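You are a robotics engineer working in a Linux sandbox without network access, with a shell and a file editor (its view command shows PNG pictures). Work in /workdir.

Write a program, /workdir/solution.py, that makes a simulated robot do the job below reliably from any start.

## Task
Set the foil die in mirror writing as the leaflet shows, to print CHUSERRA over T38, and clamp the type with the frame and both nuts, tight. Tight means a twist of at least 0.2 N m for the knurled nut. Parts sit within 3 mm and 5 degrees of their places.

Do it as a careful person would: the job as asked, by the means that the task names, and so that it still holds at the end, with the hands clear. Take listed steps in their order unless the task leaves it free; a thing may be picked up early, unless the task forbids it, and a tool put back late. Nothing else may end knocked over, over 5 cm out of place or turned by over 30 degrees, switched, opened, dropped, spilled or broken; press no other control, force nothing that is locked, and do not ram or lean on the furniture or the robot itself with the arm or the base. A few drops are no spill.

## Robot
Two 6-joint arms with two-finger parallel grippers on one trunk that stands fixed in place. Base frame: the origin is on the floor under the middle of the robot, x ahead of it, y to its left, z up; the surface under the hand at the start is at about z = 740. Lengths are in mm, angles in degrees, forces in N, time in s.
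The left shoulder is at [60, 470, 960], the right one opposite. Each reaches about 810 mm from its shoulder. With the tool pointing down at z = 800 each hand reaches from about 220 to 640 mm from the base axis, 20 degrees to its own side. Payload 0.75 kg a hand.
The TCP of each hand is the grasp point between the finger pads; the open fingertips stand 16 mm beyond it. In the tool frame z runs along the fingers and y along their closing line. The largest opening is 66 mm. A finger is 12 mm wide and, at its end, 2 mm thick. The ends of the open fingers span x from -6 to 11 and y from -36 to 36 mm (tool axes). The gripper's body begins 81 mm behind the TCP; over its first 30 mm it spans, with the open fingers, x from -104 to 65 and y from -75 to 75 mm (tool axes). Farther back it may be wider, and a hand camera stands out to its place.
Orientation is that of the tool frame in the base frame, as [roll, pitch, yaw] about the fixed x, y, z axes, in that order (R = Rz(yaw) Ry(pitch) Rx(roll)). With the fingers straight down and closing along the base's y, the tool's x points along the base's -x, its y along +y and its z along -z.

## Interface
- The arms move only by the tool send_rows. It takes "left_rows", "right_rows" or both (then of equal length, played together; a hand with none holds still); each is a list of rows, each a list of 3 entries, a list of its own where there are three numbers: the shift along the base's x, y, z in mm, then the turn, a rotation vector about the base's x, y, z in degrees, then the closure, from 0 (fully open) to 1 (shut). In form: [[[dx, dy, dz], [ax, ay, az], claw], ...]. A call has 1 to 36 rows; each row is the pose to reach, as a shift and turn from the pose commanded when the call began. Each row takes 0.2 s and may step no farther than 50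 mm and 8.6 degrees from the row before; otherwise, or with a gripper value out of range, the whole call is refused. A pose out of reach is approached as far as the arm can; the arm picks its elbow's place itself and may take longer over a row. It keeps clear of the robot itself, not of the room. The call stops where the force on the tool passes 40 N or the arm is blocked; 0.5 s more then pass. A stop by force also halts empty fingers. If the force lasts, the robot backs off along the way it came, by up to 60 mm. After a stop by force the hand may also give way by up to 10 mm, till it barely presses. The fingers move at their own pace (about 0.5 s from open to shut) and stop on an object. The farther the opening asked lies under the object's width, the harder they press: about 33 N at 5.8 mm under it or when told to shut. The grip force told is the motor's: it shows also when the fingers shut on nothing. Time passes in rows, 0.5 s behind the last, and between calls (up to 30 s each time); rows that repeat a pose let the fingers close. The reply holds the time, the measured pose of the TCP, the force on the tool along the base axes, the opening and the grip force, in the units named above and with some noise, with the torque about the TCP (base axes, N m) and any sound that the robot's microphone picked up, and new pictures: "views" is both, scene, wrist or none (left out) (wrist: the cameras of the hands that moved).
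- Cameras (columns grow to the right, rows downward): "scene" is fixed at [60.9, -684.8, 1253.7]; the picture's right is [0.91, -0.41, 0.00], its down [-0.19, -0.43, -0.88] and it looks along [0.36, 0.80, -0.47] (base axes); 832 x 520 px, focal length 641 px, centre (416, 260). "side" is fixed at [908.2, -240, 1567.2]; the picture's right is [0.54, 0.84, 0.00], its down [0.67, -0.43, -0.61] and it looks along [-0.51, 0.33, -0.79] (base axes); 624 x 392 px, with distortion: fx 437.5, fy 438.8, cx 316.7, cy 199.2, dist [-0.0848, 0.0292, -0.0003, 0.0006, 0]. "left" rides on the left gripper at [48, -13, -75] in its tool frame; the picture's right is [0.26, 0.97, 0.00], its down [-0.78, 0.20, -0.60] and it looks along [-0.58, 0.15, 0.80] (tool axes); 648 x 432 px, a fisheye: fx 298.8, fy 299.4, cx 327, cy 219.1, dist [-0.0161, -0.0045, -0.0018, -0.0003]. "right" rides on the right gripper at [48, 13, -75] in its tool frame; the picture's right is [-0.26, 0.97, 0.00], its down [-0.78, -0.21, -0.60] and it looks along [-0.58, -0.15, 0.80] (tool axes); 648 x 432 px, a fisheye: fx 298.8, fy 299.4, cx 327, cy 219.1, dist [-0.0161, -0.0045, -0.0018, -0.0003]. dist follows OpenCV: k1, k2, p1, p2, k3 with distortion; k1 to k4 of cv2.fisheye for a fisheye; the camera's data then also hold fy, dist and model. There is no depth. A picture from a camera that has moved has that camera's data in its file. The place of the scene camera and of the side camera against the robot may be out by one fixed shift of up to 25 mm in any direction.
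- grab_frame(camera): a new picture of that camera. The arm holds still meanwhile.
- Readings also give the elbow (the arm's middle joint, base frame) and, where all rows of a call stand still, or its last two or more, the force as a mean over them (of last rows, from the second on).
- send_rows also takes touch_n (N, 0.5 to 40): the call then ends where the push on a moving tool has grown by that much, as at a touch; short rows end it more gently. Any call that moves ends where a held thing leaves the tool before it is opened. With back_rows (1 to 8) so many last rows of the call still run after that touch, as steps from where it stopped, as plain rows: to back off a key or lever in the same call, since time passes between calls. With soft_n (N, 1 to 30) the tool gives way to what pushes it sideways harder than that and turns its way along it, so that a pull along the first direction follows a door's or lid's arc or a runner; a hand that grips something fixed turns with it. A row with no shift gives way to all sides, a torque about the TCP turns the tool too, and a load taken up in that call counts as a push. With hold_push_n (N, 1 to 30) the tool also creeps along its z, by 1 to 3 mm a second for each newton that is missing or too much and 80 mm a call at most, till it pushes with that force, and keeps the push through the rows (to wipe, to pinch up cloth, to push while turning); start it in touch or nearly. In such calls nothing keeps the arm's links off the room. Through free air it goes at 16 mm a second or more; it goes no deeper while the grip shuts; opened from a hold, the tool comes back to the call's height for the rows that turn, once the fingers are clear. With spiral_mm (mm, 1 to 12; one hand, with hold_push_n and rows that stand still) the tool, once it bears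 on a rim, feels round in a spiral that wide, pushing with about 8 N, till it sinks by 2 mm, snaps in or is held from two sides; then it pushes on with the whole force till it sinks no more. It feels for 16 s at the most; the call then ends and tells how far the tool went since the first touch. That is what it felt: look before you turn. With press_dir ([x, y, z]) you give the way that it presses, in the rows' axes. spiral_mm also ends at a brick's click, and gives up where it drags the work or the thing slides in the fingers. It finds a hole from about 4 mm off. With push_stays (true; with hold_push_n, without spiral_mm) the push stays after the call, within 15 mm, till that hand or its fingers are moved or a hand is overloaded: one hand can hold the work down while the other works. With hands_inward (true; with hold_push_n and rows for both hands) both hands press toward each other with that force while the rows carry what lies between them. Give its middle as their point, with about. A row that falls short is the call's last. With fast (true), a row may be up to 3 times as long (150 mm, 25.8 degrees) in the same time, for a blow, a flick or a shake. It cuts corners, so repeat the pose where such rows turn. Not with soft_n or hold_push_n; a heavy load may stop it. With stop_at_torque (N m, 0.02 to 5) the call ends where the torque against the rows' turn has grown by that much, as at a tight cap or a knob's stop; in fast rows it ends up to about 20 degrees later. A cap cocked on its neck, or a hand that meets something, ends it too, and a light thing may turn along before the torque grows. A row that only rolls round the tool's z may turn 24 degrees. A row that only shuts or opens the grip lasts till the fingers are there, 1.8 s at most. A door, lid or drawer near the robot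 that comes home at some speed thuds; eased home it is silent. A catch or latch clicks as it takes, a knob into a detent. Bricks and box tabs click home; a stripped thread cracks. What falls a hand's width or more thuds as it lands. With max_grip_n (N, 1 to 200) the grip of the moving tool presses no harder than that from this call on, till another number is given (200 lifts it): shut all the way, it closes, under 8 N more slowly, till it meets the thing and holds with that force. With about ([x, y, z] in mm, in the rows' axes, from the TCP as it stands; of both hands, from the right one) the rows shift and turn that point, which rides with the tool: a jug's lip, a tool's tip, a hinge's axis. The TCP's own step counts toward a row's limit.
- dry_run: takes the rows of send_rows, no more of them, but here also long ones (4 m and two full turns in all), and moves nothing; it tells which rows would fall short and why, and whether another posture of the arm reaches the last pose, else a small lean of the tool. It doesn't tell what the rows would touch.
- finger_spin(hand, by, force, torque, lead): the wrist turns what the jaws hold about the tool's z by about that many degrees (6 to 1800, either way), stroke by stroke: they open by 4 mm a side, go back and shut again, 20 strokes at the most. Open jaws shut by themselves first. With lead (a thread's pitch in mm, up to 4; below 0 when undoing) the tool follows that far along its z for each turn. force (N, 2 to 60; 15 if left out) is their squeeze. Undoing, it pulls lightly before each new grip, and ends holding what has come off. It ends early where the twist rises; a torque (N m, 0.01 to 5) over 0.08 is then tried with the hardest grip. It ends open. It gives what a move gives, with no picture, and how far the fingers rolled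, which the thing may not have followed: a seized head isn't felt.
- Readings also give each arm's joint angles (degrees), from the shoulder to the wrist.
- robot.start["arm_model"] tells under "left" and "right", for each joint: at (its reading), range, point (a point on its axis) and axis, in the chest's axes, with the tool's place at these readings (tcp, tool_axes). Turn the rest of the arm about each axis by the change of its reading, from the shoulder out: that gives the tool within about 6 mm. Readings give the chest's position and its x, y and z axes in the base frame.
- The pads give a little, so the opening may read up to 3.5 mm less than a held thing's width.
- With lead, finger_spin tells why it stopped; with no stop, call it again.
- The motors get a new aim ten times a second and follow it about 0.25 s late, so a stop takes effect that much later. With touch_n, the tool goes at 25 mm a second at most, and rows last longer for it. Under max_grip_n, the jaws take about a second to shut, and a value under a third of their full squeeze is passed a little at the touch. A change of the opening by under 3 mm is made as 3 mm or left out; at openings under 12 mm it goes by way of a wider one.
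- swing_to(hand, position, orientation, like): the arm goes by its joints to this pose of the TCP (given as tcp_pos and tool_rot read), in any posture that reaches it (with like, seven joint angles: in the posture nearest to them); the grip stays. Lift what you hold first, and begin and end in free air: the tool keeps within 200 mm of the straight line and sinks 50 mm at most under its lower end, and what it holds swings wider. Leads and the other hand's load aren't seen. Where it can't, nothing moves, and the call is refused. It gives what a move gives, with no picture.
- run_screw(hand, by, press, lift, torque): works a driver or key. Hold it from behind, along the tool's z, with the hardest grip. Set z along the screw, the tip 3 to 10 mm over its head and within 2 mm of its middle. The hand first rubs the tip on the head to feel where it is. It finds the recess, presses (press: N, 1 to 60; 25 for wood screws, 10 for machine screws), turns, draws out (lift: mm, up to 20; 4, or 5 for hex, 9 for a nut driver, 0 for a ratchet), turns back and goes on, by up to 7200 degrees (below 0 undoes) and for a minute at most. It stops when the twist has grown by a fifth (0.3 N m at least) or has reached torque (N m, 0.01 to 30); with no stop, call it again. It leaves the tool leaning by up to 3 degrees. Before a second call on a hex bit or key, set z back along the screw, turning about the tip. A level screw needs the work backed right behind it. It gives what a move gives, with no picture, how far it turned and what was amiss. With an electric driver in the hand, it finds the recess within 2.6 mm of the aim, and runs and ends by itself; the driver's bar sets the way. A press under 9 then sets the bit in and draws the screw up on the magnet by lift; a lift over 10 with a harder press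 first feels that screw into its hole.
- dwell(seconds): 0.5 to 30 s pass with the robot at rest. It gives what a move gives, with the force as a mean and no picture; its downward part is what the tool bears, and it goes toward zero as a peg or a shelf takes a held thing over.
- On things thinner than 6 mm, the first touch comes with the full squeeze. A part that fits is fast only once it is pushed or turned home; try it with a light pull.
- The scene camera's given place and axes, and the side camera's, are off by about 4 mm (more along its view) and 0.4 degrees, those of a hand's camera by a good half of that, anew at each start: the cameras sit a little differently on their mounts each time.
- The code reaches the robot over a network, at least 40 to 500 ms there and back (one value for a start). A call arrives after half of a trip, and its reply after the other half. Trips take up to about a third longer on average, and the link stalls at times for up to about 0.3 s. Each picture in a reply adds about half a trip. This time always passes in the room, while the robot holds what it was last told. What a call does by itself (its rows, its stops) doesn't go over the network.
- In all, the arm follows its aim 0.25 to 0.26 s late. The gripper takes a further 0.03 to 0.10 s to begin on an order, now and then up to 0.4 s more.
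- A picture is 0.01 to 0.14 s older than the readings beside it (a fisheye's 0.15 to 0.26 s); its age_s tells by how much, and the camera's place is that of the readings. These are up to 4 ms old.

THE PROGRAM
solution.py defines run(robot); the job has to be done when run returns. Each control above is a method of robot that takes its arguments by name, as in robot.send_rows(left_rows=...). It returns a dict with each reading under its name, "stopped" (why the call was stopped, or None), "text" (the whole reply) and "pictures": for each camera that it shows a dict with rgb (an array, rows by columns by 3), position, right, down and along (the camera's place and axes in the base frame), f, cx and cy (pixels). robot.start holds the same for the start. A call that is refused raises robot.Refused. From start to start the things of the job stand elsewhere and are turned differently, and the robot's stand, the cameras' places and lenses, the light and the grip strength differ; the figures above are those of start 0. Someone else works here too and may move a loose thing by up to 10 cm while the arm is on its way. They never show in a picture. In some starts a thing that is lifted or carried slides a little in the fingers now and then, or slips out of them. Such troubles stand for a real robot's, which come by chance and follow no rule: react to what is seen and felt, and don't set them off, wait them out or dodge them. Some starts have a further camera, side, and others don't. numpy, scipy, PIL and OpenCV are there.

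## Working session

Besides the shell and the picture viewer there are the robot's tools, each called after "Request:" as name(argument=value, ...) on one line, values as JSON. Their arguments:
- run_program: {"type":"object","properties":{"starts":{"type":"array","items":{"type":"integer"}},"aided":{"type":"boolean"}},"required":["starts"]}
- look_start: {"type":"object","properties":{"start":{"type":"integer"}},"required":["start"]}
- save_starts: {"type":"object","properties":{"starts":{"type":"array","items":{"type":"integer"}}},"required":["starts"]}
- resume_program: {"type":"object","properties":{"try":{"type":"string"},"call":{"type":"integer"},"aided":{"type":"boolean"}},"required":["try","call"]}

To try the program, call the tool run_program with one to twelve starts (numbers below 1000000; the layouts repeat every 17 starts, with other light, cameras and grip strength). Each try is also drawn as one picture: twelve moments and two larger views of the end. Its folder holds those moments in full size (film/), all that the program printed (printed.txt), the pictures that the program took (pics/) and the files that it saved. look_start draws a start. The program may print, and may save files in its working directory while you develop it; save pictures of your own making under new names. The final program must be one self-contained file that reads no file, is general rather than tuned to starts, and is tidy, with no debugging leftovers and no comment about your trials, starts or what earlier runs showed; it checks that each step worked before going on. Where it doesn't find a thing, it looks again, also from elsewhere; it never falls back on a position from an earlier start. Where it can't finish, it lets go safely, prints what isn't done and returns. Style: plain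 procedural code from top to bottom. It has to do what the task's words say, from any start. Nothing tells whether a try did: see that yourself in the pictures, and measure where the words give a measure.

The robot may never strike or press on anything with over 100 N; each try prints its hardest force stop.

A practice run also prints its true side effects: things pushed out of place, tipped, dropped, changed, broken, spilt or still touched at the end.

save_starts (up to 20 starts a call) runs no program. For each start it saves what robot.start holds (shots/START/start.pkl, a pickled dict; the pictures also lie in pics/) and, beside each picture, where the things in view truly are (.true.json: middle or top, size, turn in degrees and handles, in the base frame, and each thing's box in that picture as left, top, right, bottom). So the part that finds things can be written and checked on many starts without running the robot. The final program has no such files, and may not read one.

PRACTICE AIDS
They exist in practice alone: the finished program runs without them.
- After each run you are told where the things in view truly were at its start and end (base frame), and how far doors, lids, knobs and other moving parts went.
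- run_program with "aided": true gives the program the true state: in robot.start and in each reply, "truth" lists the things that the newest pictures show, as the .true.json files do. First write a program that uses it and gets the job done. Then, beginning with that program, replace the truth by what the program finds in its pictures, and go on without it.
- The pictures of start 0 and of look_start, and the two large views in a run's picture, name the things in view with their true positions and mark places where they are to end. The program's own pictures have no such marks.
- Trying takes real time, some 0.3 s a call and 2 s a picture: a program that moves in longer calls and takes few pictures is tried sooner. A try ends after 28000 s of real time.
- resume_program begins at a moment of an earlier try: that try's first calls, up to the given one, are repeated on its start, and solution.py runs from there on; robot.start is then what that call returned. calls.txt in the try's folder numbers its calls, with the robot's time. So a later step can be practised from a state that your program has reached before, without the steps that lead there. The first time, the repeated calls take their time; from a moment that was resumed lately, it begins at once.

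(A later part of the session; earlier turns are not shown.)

```bash
cd /workdir && cp -r p p_old8 && wc -l p/*.py && cat p/00_head.py p/10_geometry.py p/20_arm.py p/30_motion.py
```

```text
    34 p/00_head.py
    77 p/10_geometry.py
    65 p/20_arm.py
   122 p/30_motion.py
   110 p/40_camera.py
   138 p/45_shapes.py
    89 p/50_edges.py
   271 p/55_find.py
   128 p/60_calibrate.py
   124 p/62_room.py
   122 p/65_plan.py
   118 p/70_look.py
   160 p/75_handle.py
   117 p/80_holder.py
   134 p/82_seat.py
   144 p/84_clamp.py
   118 p/90_job.py
  2071 total
"""Sets CHUSERRA over T38 in the type holder, then clamps the type with the frame and both nuts.

Lengths are in mm and angles in degrees. A pose is a 4 x 4 matrix in the base frame; most helpers also take stacks of them.
"""
from contextlib import suppress
from itertools import chain

import cv2
import numpy as np
from scipy.optimize import least_squares
from scipy.spatial.transform import Rotation

TABLE = 740.0
MAT = TABLE + 8


class Record:
    """Holds named values."""

    def __init__(self, **values):
        vars(self).update(values)


class Mishap(Exception):
    """Raised when a step did not work and has to be tried anew."""


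class Unfinished(Exception):
    """Raised when the job cannot be taken any further."""


S = Record()  # what the robot knows during one run


# ---------------------------------------------------------------- geometry

X, Y, Z = 0, 1, 2


def turn(axis, angle):
    angle = np.radians(angle)
    pose = np.tile(np.eye(4), np.shape(angle) + (1, 1))
    a, b = (axis + 1) % 3, (axis + 2) % 3
    pose[..., a, a] = pose[..., b, b] = np.cos(angle)
    pose[..., b, a] = np.sin(angle)
    pose[..., a, b] = -np.sin(angle)
    return pose


def shift(x, y, z):
    place = np.stack(np.broadcast_arrays(x, y, z), -1)
    pose = np.tile(np.eye(4), place.shape[:-1] + (1, 1))
    pose[..., :3, 3] = place
    return pose


def placed(pose, place):
    """The same orientation at another place."""
    pose = pose + 0 * shift(*np.moveaxis(place, -1, 0))
    pose[..., :3, 3] = place
    return pose


def nudged(pose, step):
    """Turns a pose about its origin by the rotation vector step[:3] and shifts it by step[3:]."""
    moved = pose.copy()
    moved[:3, :3] = cv2.Rodrigues(np.radians(step[:3]))[0] @ pose[:3, :3]
    moved[:3, 3] += step[3:]
    return moved


def difference(pose, origin):
    """The step that nudges origin to pose."""
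    spin = Rotation.from_matrix(pose[..., :3, :3] @ np.swapaxes(origin[..., :3, :3], -1, -2))
    return np.concatenate([spin.as_rotvec(degrees=True), pose[..., :3, 3] - origin[..., :3, 3]], -1)


def apply(pose, points):
    return points @ np.swapaxes(pose[..., :3, :3], -1, -2) + pose[..., None, :3, 3]


def norm(vectors):
    return np.linalg.norm(vectors, axis=-1)


def unit(vectors):
    return vectors / np.maximum(norm(vectors), 1e-9)[..., None]


def heading(pose):
    return np.degrees(np.arctan2(pose[..., 1, 0], pose[..., 0, 0]))


def lean(pose):
    return np.degrees(np.arccos(np.clip(pose[..., 2, 2], -1, 1)))


def grid(*axes):
    """All combinations of the given values, as one flat array for each axis."""
    return [values.ravel() for values in np.meshgrid(*axes, indexing="ij")]


def best_of(entries, default=None):
    """The entry whose first item is the highest."""
    return max(entries, key=lambda entry: entry[0], default=default)


inverse = np.linalg.inv
DOWN = turn(Y, 180)


# ---------------------------------------------------------------- arm kinematics

UPPER_ARM = np.array([59.55, 0, 300])
FOREARM = 300.0
HAND = 199.75


def forward(arm, q):
    q = np.moveaxis(q, -1, 0)
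    return (shift(*arm.shoulder) @ turn(Z, -arm.side * q[0]) @ turn(Y, q[1]) @ shift(*UPPER_ARM)
            @ turn(Y, q[2] - 90) @ shift(FOREARM, 0, 0) @ turn(X, -arm.side * q[3]) @ turn(Y, q[4])
            @ turn(X, -arm.side * q[5]) @ shift(HAND, 0, 0) @ turn(Y, 90))


def wrist(arm, tool):
    """The wrist centre as seen from the shoulder."""
    return tool[..., :3, 3] - HAND * tool[..., :3, 2] - arm.shoulder


def backward(arm, tool):
    centre, upper = wrist(arm, tool), norm(UPPER_ARM)
    span = np.minimum(norm(centre), upper + FOREARM - 1e-6)
    bend = np.arctan2(UPPER_ARM[0], UPPER_ARM[2])
    waist = np.degrees(np.arctan2(centre[..., 1], centre[..., 0]))
    shoulder = np.degrees(np.arctan2(norm(centre[..., :2]), centre[..., 2]) - bend
                          - np.arccos(np.clip((upper**2 + span**2 - FOREARM**2) / (2 * upper * span), -1, 1)))
    elbow = 180 + np.degrees(bend - np.arccos((upper**2 + FOREARM**2 - span**2) / (2 * upper * FOREARM)))
    rest = turn(Y, 90 - shoulder - elbow) @ turn(Z, -waist) @ tool @ turn(Y, -90)
    roll = np.degrees(np.arctan2(rest[..., 1, 0], -rest[..., 2, 0]))
    pitch = np.degrees(np.arccos(np.clip(rest[..., 0, 0], -1, 1)))
    spin = np.degrees(np.arctan2(rest[..., 0, 1], rest[..., 0, 2]))
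    return np.stack([-arm.side * waist, shoulder, elbow, -arm.side * roll, pitch, -arm.side * spin], -1)


def leverage(arm, q):
    """How far out the wrist is, from -1 (folded) to 1 (stretched); the joints sag in step with it."""
    out = (UPPER_ARM[0] * np.cos(np.radians(q[..., 1])) + UPPER_ARM[2] * np.sin(np.radians(q[..., 1]))
           + FOREARM * np.sin(np.radians(q[..., 1] + q[..., 2])))
    return out / 150 - 3


def true_pose(arm, q):
    """Where the tool really is at these readings: the joints and the shoulder's place are off by the arm's errors."""
    return shift(*arm.error[6:]) @ forward(arm, q + arm.error[:6])


def joints_for(arm, tool):
    """The joint readings at which the tool truly has this pose."""
    return backward(arm, shift(*-arm.error[6:]) @ tool) - arm.error[:6]


def read_joints(arm):
    pose = shift(*S.reply[arm.name + "_tcp_pos"])
    pose[:3, :3] = Rotation.from_euler("xyz", S.reply[arm.name + "_tool_rot"], degrees=True).as_matrix()
    return backward(arm, pose)


def tool_pose(arm):
    return true_pose(arm, read_joints(arm))


def opening(arm):
    return S.reply[arm.name + "_grip_width"]


# ---------------------------------------------------------------- motion

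WIDEST = 66.0
REACH = 578.0  # from the shoulder to the wrist
UP = np.array([0, 0, 1.0])


def lag(arm, q):
    """How far the soft joints rest from their aim when they arrive in their present directions."""
    out = leverage(arm, q)
    sag = np.array([0, 1.19 + 0.54 * out, 0.44 + 0.1 * out, 0, -0.07, 0])
    friction = np.array([0.15, 1.08 + 0.24 * out, 0.43, 0.17, 0.26, 0.15])
    return sag + arm.bias.mean(0) + arm.direction * ((arm.bias[1] - arm.bias[0]) / 2 - friction)


def restart(arm):
    """Takes the arm's present pose as the one that it was sent to."""
    arm.aim = arm.farthest = read_joints(arm)
    arm.goal = tool_pose(arm)


def play(arm, aims, **options):
    """Sends joint aims as rows, in as many calls as the limits ask for."""
    rows, haste = [arm.aim], 3 if options.get("fast") else 1
    for aim in aims:
        step = difference(forward(arm, aim), forward(arm, rows[-1]))
        parts = int(max(norm(step[:3]) / 7.8, norm(step[3:]) / 44, np.abs(aim - rows[-1]).max() / 12) / haste) + 1
        rows += list(np.linspace(rows[-1], aim, parts + 1)[1:])
    rows = np.array(rows[1:])
    while len(rows):
        steps = difference(forward(arm, rows[:36]), forward(arm, arm.aim))
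        count = int(np.cumprod(norm(steps[:, :3]) < 165).sum())
        message = [[step[3:].tolist(), step[:3].tolist(), arm.closure] for step in steps[:count]]
        S.reply = S.robot.send_rows(**{arm.name + "_rows": message}, **(options if count == len(rows) else {}))
        arm.aim, rows = rows[count - 1], rows[count:]
        if S.reply["stopped"] or "out of reach" in S.reply["text"]:
            restart(arm)
            arm.astray = True
            raise Mishap(S.reply["stopped"] or "a pose is out of reach")


def follow(arm, path, **options):
    """Leads the joints along a path, aiming ahead of them by their lag."""
    aims = []
    for q in path:
        arm.direction = np.where(np.abs(q - arm.farthest) > 0.15, np.sign(q - arm.farthest), arm.direction)
        arm.farthest = np.where((q - arm.farthest) * arm.direction > 0, q, arm.farthest)
        aims.append(q - lag(arm, q))
    arm.goal = true_pose(arm, path[-1])
    play(arm, aims + aims[-1:], **options)


def eased(share):
    share = np.clip(share, 0, 1)
    return share**2 * (3 - 2 * share)


def line(arm, start, end, pace):
    """Joint path of a straight move between two tool poses, at pace mm a row and slow at both ends."""
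    step = difference(end, start)
    count = int(max(norm(step[3:]) / pace, norm(step[:3]) / min(pace, 5))) + 3
    return joints_for(arm, np.array([nudged(start, step * share) for share in eased(np.arange(1, count + 1) / count)]))


def move(arm, *poses, pace=4, **options):
    """Goes straight from one tool pose to the next."""
    follow(arm, np.concatenate([line(arm, start, end, pace) for start, end in zip((arm.goal,) + poses, poses)]), **options)


def sweep(arm, start, end):
    """Joint path between two tool poses that turns the wrist the way its joints allow and keeps the height between theirs."""
    first, last = joints_for(arm, start), joints_for(arm, end)
    count = int(max(norm(end[:3, 3] - start[:3, 3]) / 28, np.abs(last - first).max() / 6)) + 2
    share = np.arange(1, count + 1)[:, None] / count
    share = (share + eased(share)) / 2
    poses = true_pose(arm, first + (last - first) * share)
    poses[:, 2, 3] = start[2, 3] + (end[2, 3] - start[2, 3]) * share[:, 0]
    return joints_for(arm, within_reach(arm, poses, REACH + 10))


def within_reach(arm, poses, reach):
    """Tool poses drawn towards the shoulder, where they lie too far from it."""
    x, y, z = np.moveaxis(wrist(arm, poses) - arm.error[6:], -1, 0)
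    share = np.minimum(np.sqrt(reach**2 - z**2) / np.hypot(x, y) - 1, 0)
    return shift(x * share, y * share, 0) @ poses


def land(arm, pose, tolerance, way=-UP, loop=0.7, **options):
    """Brings the tool to rest at a pose. The joints stick when they start from rest, so each try comes in anew along
    the given way, with a loop of some degrees for the joints that would hardly turn, and is corrected by the last miss.
    """
    q = joints_for(arm, pose)
    back = joints_for(arm, shift(*-10 * way) @ pose) - q
    aside = np.where(np.abs(back) > 0.1, np.sign(back), -arm.direction) * np.maximum(loop - np.abs(back), 0)
    share = np.arange(1, 11)[:, None] / 10
    arrival = q + back * (1 - eased((share - 0.2) / 0.8)) + aside * (1 - eased(share * 2))
    for _ in range(6):
        follow(arm, np.r_[line(arm, arm.goal, true_pose(arm, q + back + aside), 8), arrival], **options)
        arm.bias[(arm.direction > 0).astype(int), np.arange(6)] += np.clip(0.6 * (read_joints(arm) - q), -0.4, 0.4)
        if norm(tool_pose(arm)[:3, 3] - pose[:3, 3]) < tolerance:
            break


def anchor(arm, pose):
    """Swings the motors' aim to a pose in free air, so that it is exactly known again."""
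    q = joints_for(arm, pose)
    aim = forward(arm, q)
    angles = Rotation.from_matrix(aim[:3, :3]).as_euler("xyz", degrees=True)
    S.reply = S.robot.swing_to(hand=arm.name, position=aim[:3, 3].tolist(), orientation=angles.tolist(), like=np.insert(q, 2, 0).tolist())
    restart(arm)
    arm.aim, arm.astray = q, False


def set_jaws(arm, width):
    """Opens or shuts the fingers. Tells the opening that they then have."""
    closure = float(np.clip(1 - width / WIDEST, 0, 1))
    if closure != arm.closure:
        arm.closure = closure
        play(arm, [arm.aim] * 2)
    return opening(arm)
```

```bash
cd /workdir && cat p/40_camera.py p/45_shapes.py p/50_edges.py
```

```text
# ---------------------------------------------------------------- pictures

# A finger as convex pieces; x and z in the tool frame, y from the middle of the jaws when they are shut.
FINGER = [np.array([(x, y, z) for x, z, *across in piece for y in across]) for piece in (
    [(6, 16.4, 0.2, 2.5), (-3.4, 16.4, 0.2, 2.5), (17, -37, 5.5, 26), (-22, -37, 5.5, 26)],
    [(17, -37, 5.5, 26), (23.6, -44, 6.2, 28), (26, -51, 6.8, 30), (22, -58, 7.4, 30), (-28, -56, 7, 28), (-22, -37, 5.5, 26)],
    [(17, -58, 7.5, 31), (17, -80, 9, 31), (-21, -58, 7.5, 31), (-21, -80, 9, 31)])]


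def on_both_fingers(points, width):
    return [(points + [0, width / 2, 0]) * [1, side, 1] for side in (1, -1)]


def bent(angle, lens):
    square = angle * angle
    return 1 + square * (lens[0] + square * (lens[1] + square * (lens[2] + square * lens[3])))


def pixels(view, local):
    """Where points given in the camera's own axes show in its fisheye picture."""
    radius = np.hypot(local[..., 0], local[..., 1]) + 1e-9
    angle = np.arctan2(radius, local[..., 2])
    return local[..., :2] * (angle * bent(angle, view.lens) / radius)[..., None] * view.focal + view.centre


def project(view, points):
    return pixels(view, (points - view.pose[:3, 3]) @ view.pose[:3, :3])


def rays(view, spots):
    flat = (spots - view.centre) / view.focal
    angle = norm(flat)
    for _ in range(5):
        angle = norm(flat) / bent(angle, view.lens)
    return np.concatenate([unit(flat) * np.sin(angle)[..., None], np.cos(angle)[..., None]], -1) @ view.pose[:3, :3].T


def at_height(view, spots, height):
    ray = rays(view, spots)
    return view.pose[:3, 3] + ray * ((height - view.pose[2, 3]) / np.minimum(ray[..., 2], -0.05))[..., None]


def sample(image, spots):
    """The picture's values at any array of pixel positions; zero outside it."""
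    flat = spots.reshape(-1, 2).astype(np.float32)
    padded = np.resize(flat, (len(flat) // 1024 + 1, 1024, 2))
    values = cv2.remap(np.asarray(image, np.float32), padded, None, cv2.INTER_LINEAR)
    return values.reshape((-1,) + image.shape[2:])[:len(flat)].reshape(spots.shape[:-1] + image.shape[2:])


def light(view):
    """The picture in linear light."""
    return cv2.LUT(view.rgb, np.linspace(0, 1, 256, dtype=np.float32) ** 2.2)


def outline(view, points):
    """The outline of a convex body in the picture."""
    sight = points - view.pose[:3, 3]
    axis = unit(unit(sight).mean(0))
    across = np.linalg.svd(axis[None])[2][1:]
    corners = points[cv2.convexHull((sight @ across.T / (sight @ axis)[:, None]).astype(np.float32), returnPoints=False).ravel()]
    return project(view, np.linspace(corners, np.roll(corners, -1, 0), 8, endpoint=False, axis=1).reshape(-1, 3))


def painted(view, bodies, grow=0):
    """Mask of the pixels that convex bodies cover."""
    mask = np.zeros(view.rgb.shape[:2], np.uint8)
    for body in bodies:
        cv2.fillPoly(mask, [np.round(outline(view, body) * 8).astype(np.int32)], 1, shift=3)
    return cv2.dilate(mask, cv2.getStructuringElement(cv2.MORPH_ELLIPSE, (2 * grow + 1,) * 2)) > 0


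def clear_of_fingers(view, margin):
    tool = view.pose @ inverse(view.arm.mount)
    fingers = [apply(tool, side) for piece in FINGER for side in on_both_fingers(piece, view.opening)]
    rows, columns = np.indices(view.rgb.shape[:2])
    inside = np.hypot(columns - view.centre[0], rows - view.centre[1]) < 1.05 * view.focal[0]
    return inside & ~painted(view, fingers, margin)


def given_pose(picture):
    pose = shift(*picture["position"])
    pose[:3, :3] = Rotation.from_matrix(np.array([picture["right"], picture["down"], picture["along"]]).T).as_matrix()
    return pose


def new_view(arm, margin=3):
    """The hand camera's picture in the last reply, with its colours sorted out."""
    picture = S.reply["pictures"][arm.name]
    q = read_joints(arm)
    view = Record(arm=arm, q=q, opening=opening(arm), pose=true_pose(arm, q) @ arm.mount, rgb=picture["rgb"],
                  focal=np.array([picture["f"], picture["fy"]]), centre=np.array([picture["cx"], picture["cy"]]),
                  lens=picture["dist"])
    view.clear = clear_of_fingers(view, margin)
    smooth = cv2.GaussianBlur(view.rgb.astype(np.float32), (0, 0), 0.8)
    red, green, blue = np.moveaxis(np.log(smooth + 6), -1, 0)
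    blue, yellow, bright = blue - red, green - (blue + red) / 2, smooth.mean(-1)
    lit = view.clear & (bright > 40)
    counts, levels = np.histogram(blue[lit], np.arange(-0.1, 0.9, 0.02))
    counts = np.convolve(counts, np.ones(3), "same")
    mat = lit & (blue > levels[np.flatnonzero(counts >= counts.max() / 4)[-1]] - 0.08)
    if mat.sum() > 4000 and np.median(blue[mat]) > arm.mat_colour[0] - 0.12:
        arm.mat_colour = np.median(blue[mat]), np.median(yellow[mat])
    blue, yellow = blue - arm.mat_colour[0], yellow - arm.mat_colour[1]
    view.blue, view.bright = np.float16(blue), np.uint8(bright)
    view.brass = np.float16(np.clip((yellow - 0.085 - np.clip(bright - 200, 0, 30) / 700) / 0.04, -1, 1))
    view.steel = np.float16(np.clip(np.minimum(-blue - 0.12, 0.43 + blue - 2 * yellow) / 0.05, -1, 1) * lit)
    return view


# ---------------------------------------------------------------- shapes of the things

MAT_SIZE = np.array([236.0, 640.0])
WIDTHS = dict(zip("CHUSERAT386BO", (14, 16, 15, 12, 13, 14, 15, 14, 12, 13, 13, 14, 15)))
TYPE_HEIGHT, FACE_HEIGHT, FOOT_HEIGHT = 28.0, 26.5, 8.0
HOLDER_TOP, POCKET_FLOOR, STUD_TOP, STUD_X, ROW_Y = 20.0, 13.0, 40.0, 75.0, 18.0

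# The faces of the type from above, one digit of brightness for each square mm.
FACES = {"CHUSERA": """
.............. 1111111..111111. ..111...111111. ....1111...1 111111111111. 1......111111. 1..111333111133
.3567777631... 1577776226777751 167773.26788761 .267777752.. 1578777777763 ...13677777773 .....27872...11
178644579962.. .36997311379963. .27831..279972. .4986456883. .68655579974. ..15996559983. .....49995....1
184....169971. ..4996....6994.. ..67.....6996.. .494...1697. .661...6996.. ..2896..28971. ....1699871...1
173.....28994. ..4996....6994.. ..67.....6996.. .371...16981 .44....6996.. ..4995..28971. ....2898573...1
.2.......6997. ..4996....6994.. ..671....6996.. ..1..1368983 .1121..6995.. ..4995..28971. ....4997275...1
.........59981 ..499611116994.. ..671....6996.. ..136789997. ..164.16995.. ..2896..28971. ....6995.571..1
.........49983 ..499877778994.. ..671....6996.. .2689999973. ..178778995.. ..16984248971. ...28992.283..1
.........59983 ..599755558994.. ..671....6996.. 1699998752.. ..177568995.. ...1699889971. ...499821275..1
.........59981 ..4996....6994.. ..671....6996.. 49997531.... ..163..6995.. ....599538971. ...6998888971.1
141......6997. ..4996....6994.. ..571....6995.. 49962....141 12.2...6995.. ...3897118971. ..28995334583.1
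471.....28994. ..4996....6994.. ..482...17994.. 4994.....383 461....6995.. ..17994.28971. ..49971...175.1
483....169961. ..4996....6994.. ..2861.159982.. 1895....1584 482....6995.. ..49971.28971. .17995.....571.
388644579861.. .269972..379952. ...488779984... .48864457884 486554579973. .38983.148973. .489961...15851
.356677652.... 1678876226787751 ....3677752.... ..2577776641 3788878888871 37775..3777761 1677773...46763
.............. 1111111..111111. ......111...... ............ 111111111111. .111.......11. ..............1""", "T386BO": """
.1111111111111 .....1111... ............. ............. .............. .......11......
16877777777763 ..146777763. ..136777641.. .146777531... ...35677777751 ...146676642...
18755799755683 .1689855696. .16897479861. .2886579862.. ..48986689963. ..268865689741.
173..5996..273 .49994..286. .38983.38984. .286..169961. .17995.17994.. .279841.138983.
172..4996..161 .59982...54. .59982.28995. .163...38994. .28983.17994.. .59961....59961
.2...4996...2. .49993...... .49982.28994. .......18996. .17993.17994.. .7994.....39983
.....5996..... .16997321... .27995259972. ...3454489981 ..4896237994.. 18983.....28994
.....5996..... ..3799874... ..379888973.. .168988899981 ..2699889994.. 38983.....28994
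.....5996..... .26897552... .16896359862. .599952279983 .27986448993.. 38983.....28994
.....5996..... 179972...... .59971.17995. 189971..79981 .6996..17983.. 38983.....28994
.....5996..... 38995.....1. 17996...79971 18997..179971 17994..17993.. 17994.....39983
.....5996..... 38995....361 17996...69971 18997..28995. 17994...7993.. .5995.....59961
.....5996..... 179972...583 .69971.17996. .69981.49982. .6995..17994.. .38983...27983.
...13699731... .37997445881 .27996469972. .3899548984.. .379854589952. ..489743479841.
...37788873... ..246777765. ..256777652.. ..25787762... ..257777777751 ...367777753...
....111111.... .....1111... .....111..... ....1111..... .....111111111 .....13331....."""}
GLYPHS = {glyph: cv2.resize(np.float32([list(row) for row in rows.replace(".", "0").split()[index::len(glyphs)]]), None,
                            fx=4, fy=4, interpolation=cv2.INTER_CUBIC)[2:-2, 2:-2]
          for glyphs, rows in FACES.items() for index, glyph in enumerate(glyphs)}


def ring(corners):
    corners = np.array(corners, float)
    return np.stack([corners, np.roll(corners, -1, 0)], 1)


def rectangle(x, y0, y1, z):
    return ring([(-x, y0, z), (x, y0, z), (x, y1, z), (-x, y1, z)])


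def circle(x, z, radius, count=16):
    angle = np.arange(count) * 2 * np.pi / count
    return ring(np.c_[x + radius * np.cos(angle), radius * np.sin(angle), np.full(count, z)])


def prism(lower, upper):
    return np.concatenate([lower, upper, np.stack([lower[:, 0], upper[:, 0]], 1)])


def block(x, y0, y1, z0, z1):
    return prism(rectangle(x, y0, y1, z0), rectangle(x, y0, y1, z1))


def new_shape(edges, boxes, spacing):
    """A shape has points along its edges, to be looked for in pictures, and boxes (x0, y0, z0, x1, y1, z1) that hide things."""
    edges = np.concatenate(edges)
    span = edges[:, 1] - edges[:, 0]
    counts = np.maximum(norm(span) // spacing, 1).astype(int)
    which = np.repeat(np.arange(len(edges)), counts)
    share = np.concatenate([np.arange(1, count + 1) / (count + 1) for count in counts])
    return Record(points=edges[which, 0] + span[which] * share[:, None], along=unit(span)[which], which=which,
                  boxes=np.sort(np.reshape(boxes, (-1, 2, 3)).astype(float), 1))


def type_shape(glyph):
    """The edges of a type's body and, where it is known, of its glyph, which outshine those round the face."""
    x = WIDTHS.get(glyph, 14) / 2
    profile = [(12, 0), (12, FOOT_HEIGHT), (8, FOOT_HEIGHT), (8, FACE_HEIGHT)]
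    profile += [(-y, z) for y, z in profile[::-1]]
    edges = [prism(*(ring([(side, y, z) for y, z in profile]) for side in (-x, x)))]
    if glyph:
        edges = [edges[0][edges[0][..., 2].min(1) < FACE_HEIGHT]]
        fine = cv2.resize(GLYPHS[glyph], None, fx=4, fy=4, interpolation=cv2.INTER_CUBIC)
        for contour in cv2.findContours(np.uint8(fine > 4.5), cv2.RETR_LIST, cv2.CHAIN_APPROX_NONE)[0]:
            corners = (contour[::20, 0] - np.array(fine.shape[::-1]) / 2 + 0.5) * [1, -1] / 16
            edges.append(ring(np.c_[corners, np.full(len(corners), TYPE_HEIGHT - 0.3)]))
    return new_shape(edges, [(-x, -12, 0, x, 12, FOOT_HEIGHT), (-x, -8, 0, x, 8, FACE_HEIGHT)], 1.6)


def plate_boxes(x, y, long_x, short_x, near, far, z0, z1):
    """The boxes that make up a plate with a long and a short opening."""
    return ([(-x, y0, z0, x, y1, z1) for y0, y1 in ((far, y), (-near, near), (-y, -far))]
            + [(side * end, 0, z0, side * x, row * y, z1) for side in (1, -1) for end, row in ((long_x, 1), (short_x, -1))])


MAT_SHAPE = new_shape([block(118, -320, 320, TABLE - MAT, 0)], [(-118, -320, TABLE - MAT, 118, 320, 0)], 8)
HOLDER_SHAPE = new_shape(
    [block(92.3, -40, 40, 0, HOLDER_TOP), block(59, 5.4, 30.6, POCKET_FLOOR, HOLDER_TOP),
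     block(20.5, -30.6, -5.4, POCKET_FLOOR, HOLDER_TOP)],
    plate_boxes(92.3, 40, 59, 20.5, 5.4, 30.6, 0, HOLDER_TOP) + [(-92.3, -40, 0, 92.3, 40, POCKET_FLOOR)]
    + [(x - 4, -4, 0, x + 4, 4, STUD_TOP) for x in (-STUD_X, STUD_X)], 3)
FRAME_SHAPE = new_shape(
    [block(90, -30, 30, 0, 8), block(59.7, 9.2, 26.8, 0, 8), block(21.3, -26.8, -9.2, 0, 8),
     circle(STUD_X, 8, 4.6), circle(-STUD_X, 8, 4.6)], plate_boxes(90, 30, 59.7, 21.3, 9.2, 26.8, 0, 8), 3)
NUT_SHAPE = new_shape([circle(0, 10, 13, 32), circle(0, 0, 13, 32), circle(0, 10, 4)],
                      [(-x, -y, 0, x, y, 10) for x, y in ((12.4, 3.4), (11.1, 6.4), (9.1, 9.1), (6.4, 11.1), (3.4, 12.4))], 3)
TYPE_SHAPES = {glyph: type_shape(glyph) for glyph in [*WIDTHS, None]}


def type_skin():
    """Patches of a type's surface: their middles, and their normals as long as their areas."""
    patches = []
    for low, high in np.array([[(-7, -12, 0), (7, 12, FOOT_HEIGHT)], [(-7, -8, FOOT_HEIGHT), (7, 8, TYPE_HEIGHT - 0.5)]]):
        for axis in np.eye(3):
            cells = np.maximum(np.round((high - low) * (1 - axis) / 4), 1)
            middles = np.stack(grid(*[(np.arange(count) + 0.5) / count for count in cells]), 1)
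            area = np.prod(((high - low) / cells)[axis == 0])
            patches += [np.r_[low + (high - low) * (middle + axis * side / 2), axis * side * area] for middle in middles for side in (-1, 1)]
    patches = np.array(patches)
    return patches[(np.abs(patches[:, 2] - FOOT_HEIGHT) > 0.1) | (np.abs(patches[:, 1]) > 8)]


def nut_skin():
    patches = []
    for x, y, _ in circle(0, 0, 1)[:, 0]:
        patches += [(13 * x, 13 * y, z, 17 * x, 17 * y, 0) for z in (1.7, 5, 8.3)]
        patches += [(radius * x, radius * y, 10, 0, 0, 1.2 * radius) for radius in (5.5, 8.5, 11.5)]
    return np.array(patches)


SKINS = {"type": type_skin(), "nut": nut_skin()}


# ---------------------------------------------------------------- fitting shapes to the edges in pictures

def hidden(eye, points, thing):
    back = inverse(thing.pose)
    eye, points = apply(back, eye[None]), apply(back, points)
    reach = norm(points - eye)[:, None]
    ray = (points - eye)[:, None] / reach[..., None] + 1e-9
    first, second = (thing.shape.boxes[:, 0] + 0.03 - eye) / ray, (thing.shape.boxes[:, 1] - 0.03 - eye) / ray
    enter, leave = np.minimum(first, second).max(2), np.maximum(first, second).min(2)
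    return ((enter < leave) & (leave > 0) & (enter < reach - 0.02)).any(1)


def edge_offsets(view, spots, normals, reach):
    """How far along each normal the picture has an edge, and how clear it is."""
    steps = np.arange(-reach - 1, reach + 1.1, 0.5)
    beside = normals[:, ::-1] * [1.5, -1.5]
    profile = sample(light(view), np.array([spots - beside, spots, spots + beside])[:, :, None] + normals[:, None] * steps[:, None]).mean(0)
    slope = norm(profile[:, 2:] - profile[:, :-2])
    before, middle, after, steps = slope[:, :-2], slope[:, 1:-1], slope[:, 2:], steps[2:-2]
    contrast = (middle >= before) * (middle > after) * middle / (norm(profile[:, 2:-2]) + 0.01) ** 0.55
    best = (np.minimum(contrast, 0.1 + contrast / 10) * np.exp(-(steps / reach) ** 2)).argmax(1)
    pick = np.arange(len(best)), best
    offset = steps[best] + (before - after)[pick] / np.minimum(before - 2 * middle + after, -1e-9)[pick] / 4
    return offset, np.clip(contrast[pick] / 0.05 - 0.35, 0, 1)


def visible_edges(view, thing, others):
    """The visible edge points of a thing, their edges' numbers and normals in the picture, and the pixels per mm across these."""
    eye, points = view.pose[:3, 3], apply(thing.pose, thing.shape.points)
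    seen = np.flatnonzero((sample(view.clear, project(view, points)) > 0.99) & (norm(points - eye) < 420))
    for other in [thing] + others:
        seen = seen[~hidden(eye, points[seen], other)]
    points, along = points[seen], thing.shape.along[seen] @ thing.pose[:3, :3].T
    slopes = np.stack([project(view, points + axis * 0.1) - project(view, points) for axis in np.eye(3)], 1) * 10
    normals = unit(np.einsum("ni,nij->nj", along, slopes))[:, ::-1] * [-1, 1]
    return points, thing.shape.which[seen], normals, np.einsum("nij,nj->ni", slopes, normals)


def edge_misses(view, thing, others, reach):
    """Visible edge points of a thing, with the pixels by which they miss the picture's edges, their slopes and their weights."""
    points, which, normals, slopes = visible_edges(view, thing, others)
    spots = project(view, points)
    offsets, weights = edge_offsets(view, spots, normals, reach)
    if reach < 3:
        apart = spots[:, None] - spots
        crowded = ((np.abs(np.sum(apart * normals[:, None], 2)) < 2.5) & (norm(apart) < 5.5)
                   & (np.abs(normals @ normals.T) > 0.93) & (np.abs(which[:, None] - which) > 1))
        points, offsets, slopes, weights = (values[~crowded.any(1)] for values in (points, offsets, slopes, weights))
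    return points, offsets, slopes, weights


def scan(view, things, others, motions):
    """Of many motions, the one that lays the things' edges on the clearest edges in the picture."""
    found = [visible_edges(view, thing, others + things) for thing in things]
    points, _, normals, _ = (np.concatenate(column) for column in zip(*found))
    every = len(points) // 400 + 1
    points, normals, scores = points[::every], 1.5 * normals[::every], []
    shade = cv2.GaussianBlur(np.sqrt(light(view)), (0, 0), 0.7)
    for some in np.array_split(motions, len(motions) // 500 + 1):
        spots = project(view, apply(some, points))
        contrast = norm(sample(shade, spots + normals) - sample(shade, spots - normals)) * sample(view.clear, spots)
        scores.append(np.sqrt(np.minimum(contrast, 0.25)).sum(1))
    return motions[np.concatenate(scores).argmax()]


def fit(views, things, spread, reaches=(6, 4, 2.5, 2, 2), others=(), axes=np.eye(4), pivot=None):
    """The rigid motion that lays the things' edges on the pictures' edges, and the share of edge points that then agree.

    spread gives the likely turn about and shift along the given axes; the turn is about the pivot.
    """
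    pivot = things[0].pose[:3, 3] if pivot is None else pivot
    frame = np.kron(np.eye(2), axes[:3, :3])
    prior = frame @ np.diag(1 / np.square(spread, dtype=float)) @ frame.T
    step, motion = np.zeros(6), np.eye(4)
    for reach in reaches:
        moved = [Record(shape=thing.shape, pose=motion @ thing.pose) for thing in things]
        found = [edge_misses(view, thing, [other for other in moved if other is not thing] + list(others), reach)
                 for view in views for thing in moved]
        points, misses, slopes, weights = (np.concatenate(column) for column in zip(*found))
        slopes = np.c_[np.radians(np.cross(points - pivot - step[3:], slopes)), slopes]
        change = np.zeros(6)
        for _ in range(5):
            trust = weights / (1 + ((misses - slopes @ change) * 4 / reach) ** 2) * 4 / reach**2 * min(60 / (weights.sum() + 1), 1)
            change = np.linalg.solve(slopes.T * trust @ slopes + prior, slopes.T * trust @ misses - prior @ step)
        step += change
        motion = nudged(shift(*pivot), step) @ shift(*-pivot)
    return motion, np.sum(weights * (np.abs(misses - slopes @ change) < 1)) / max(len(weights), 20)
```

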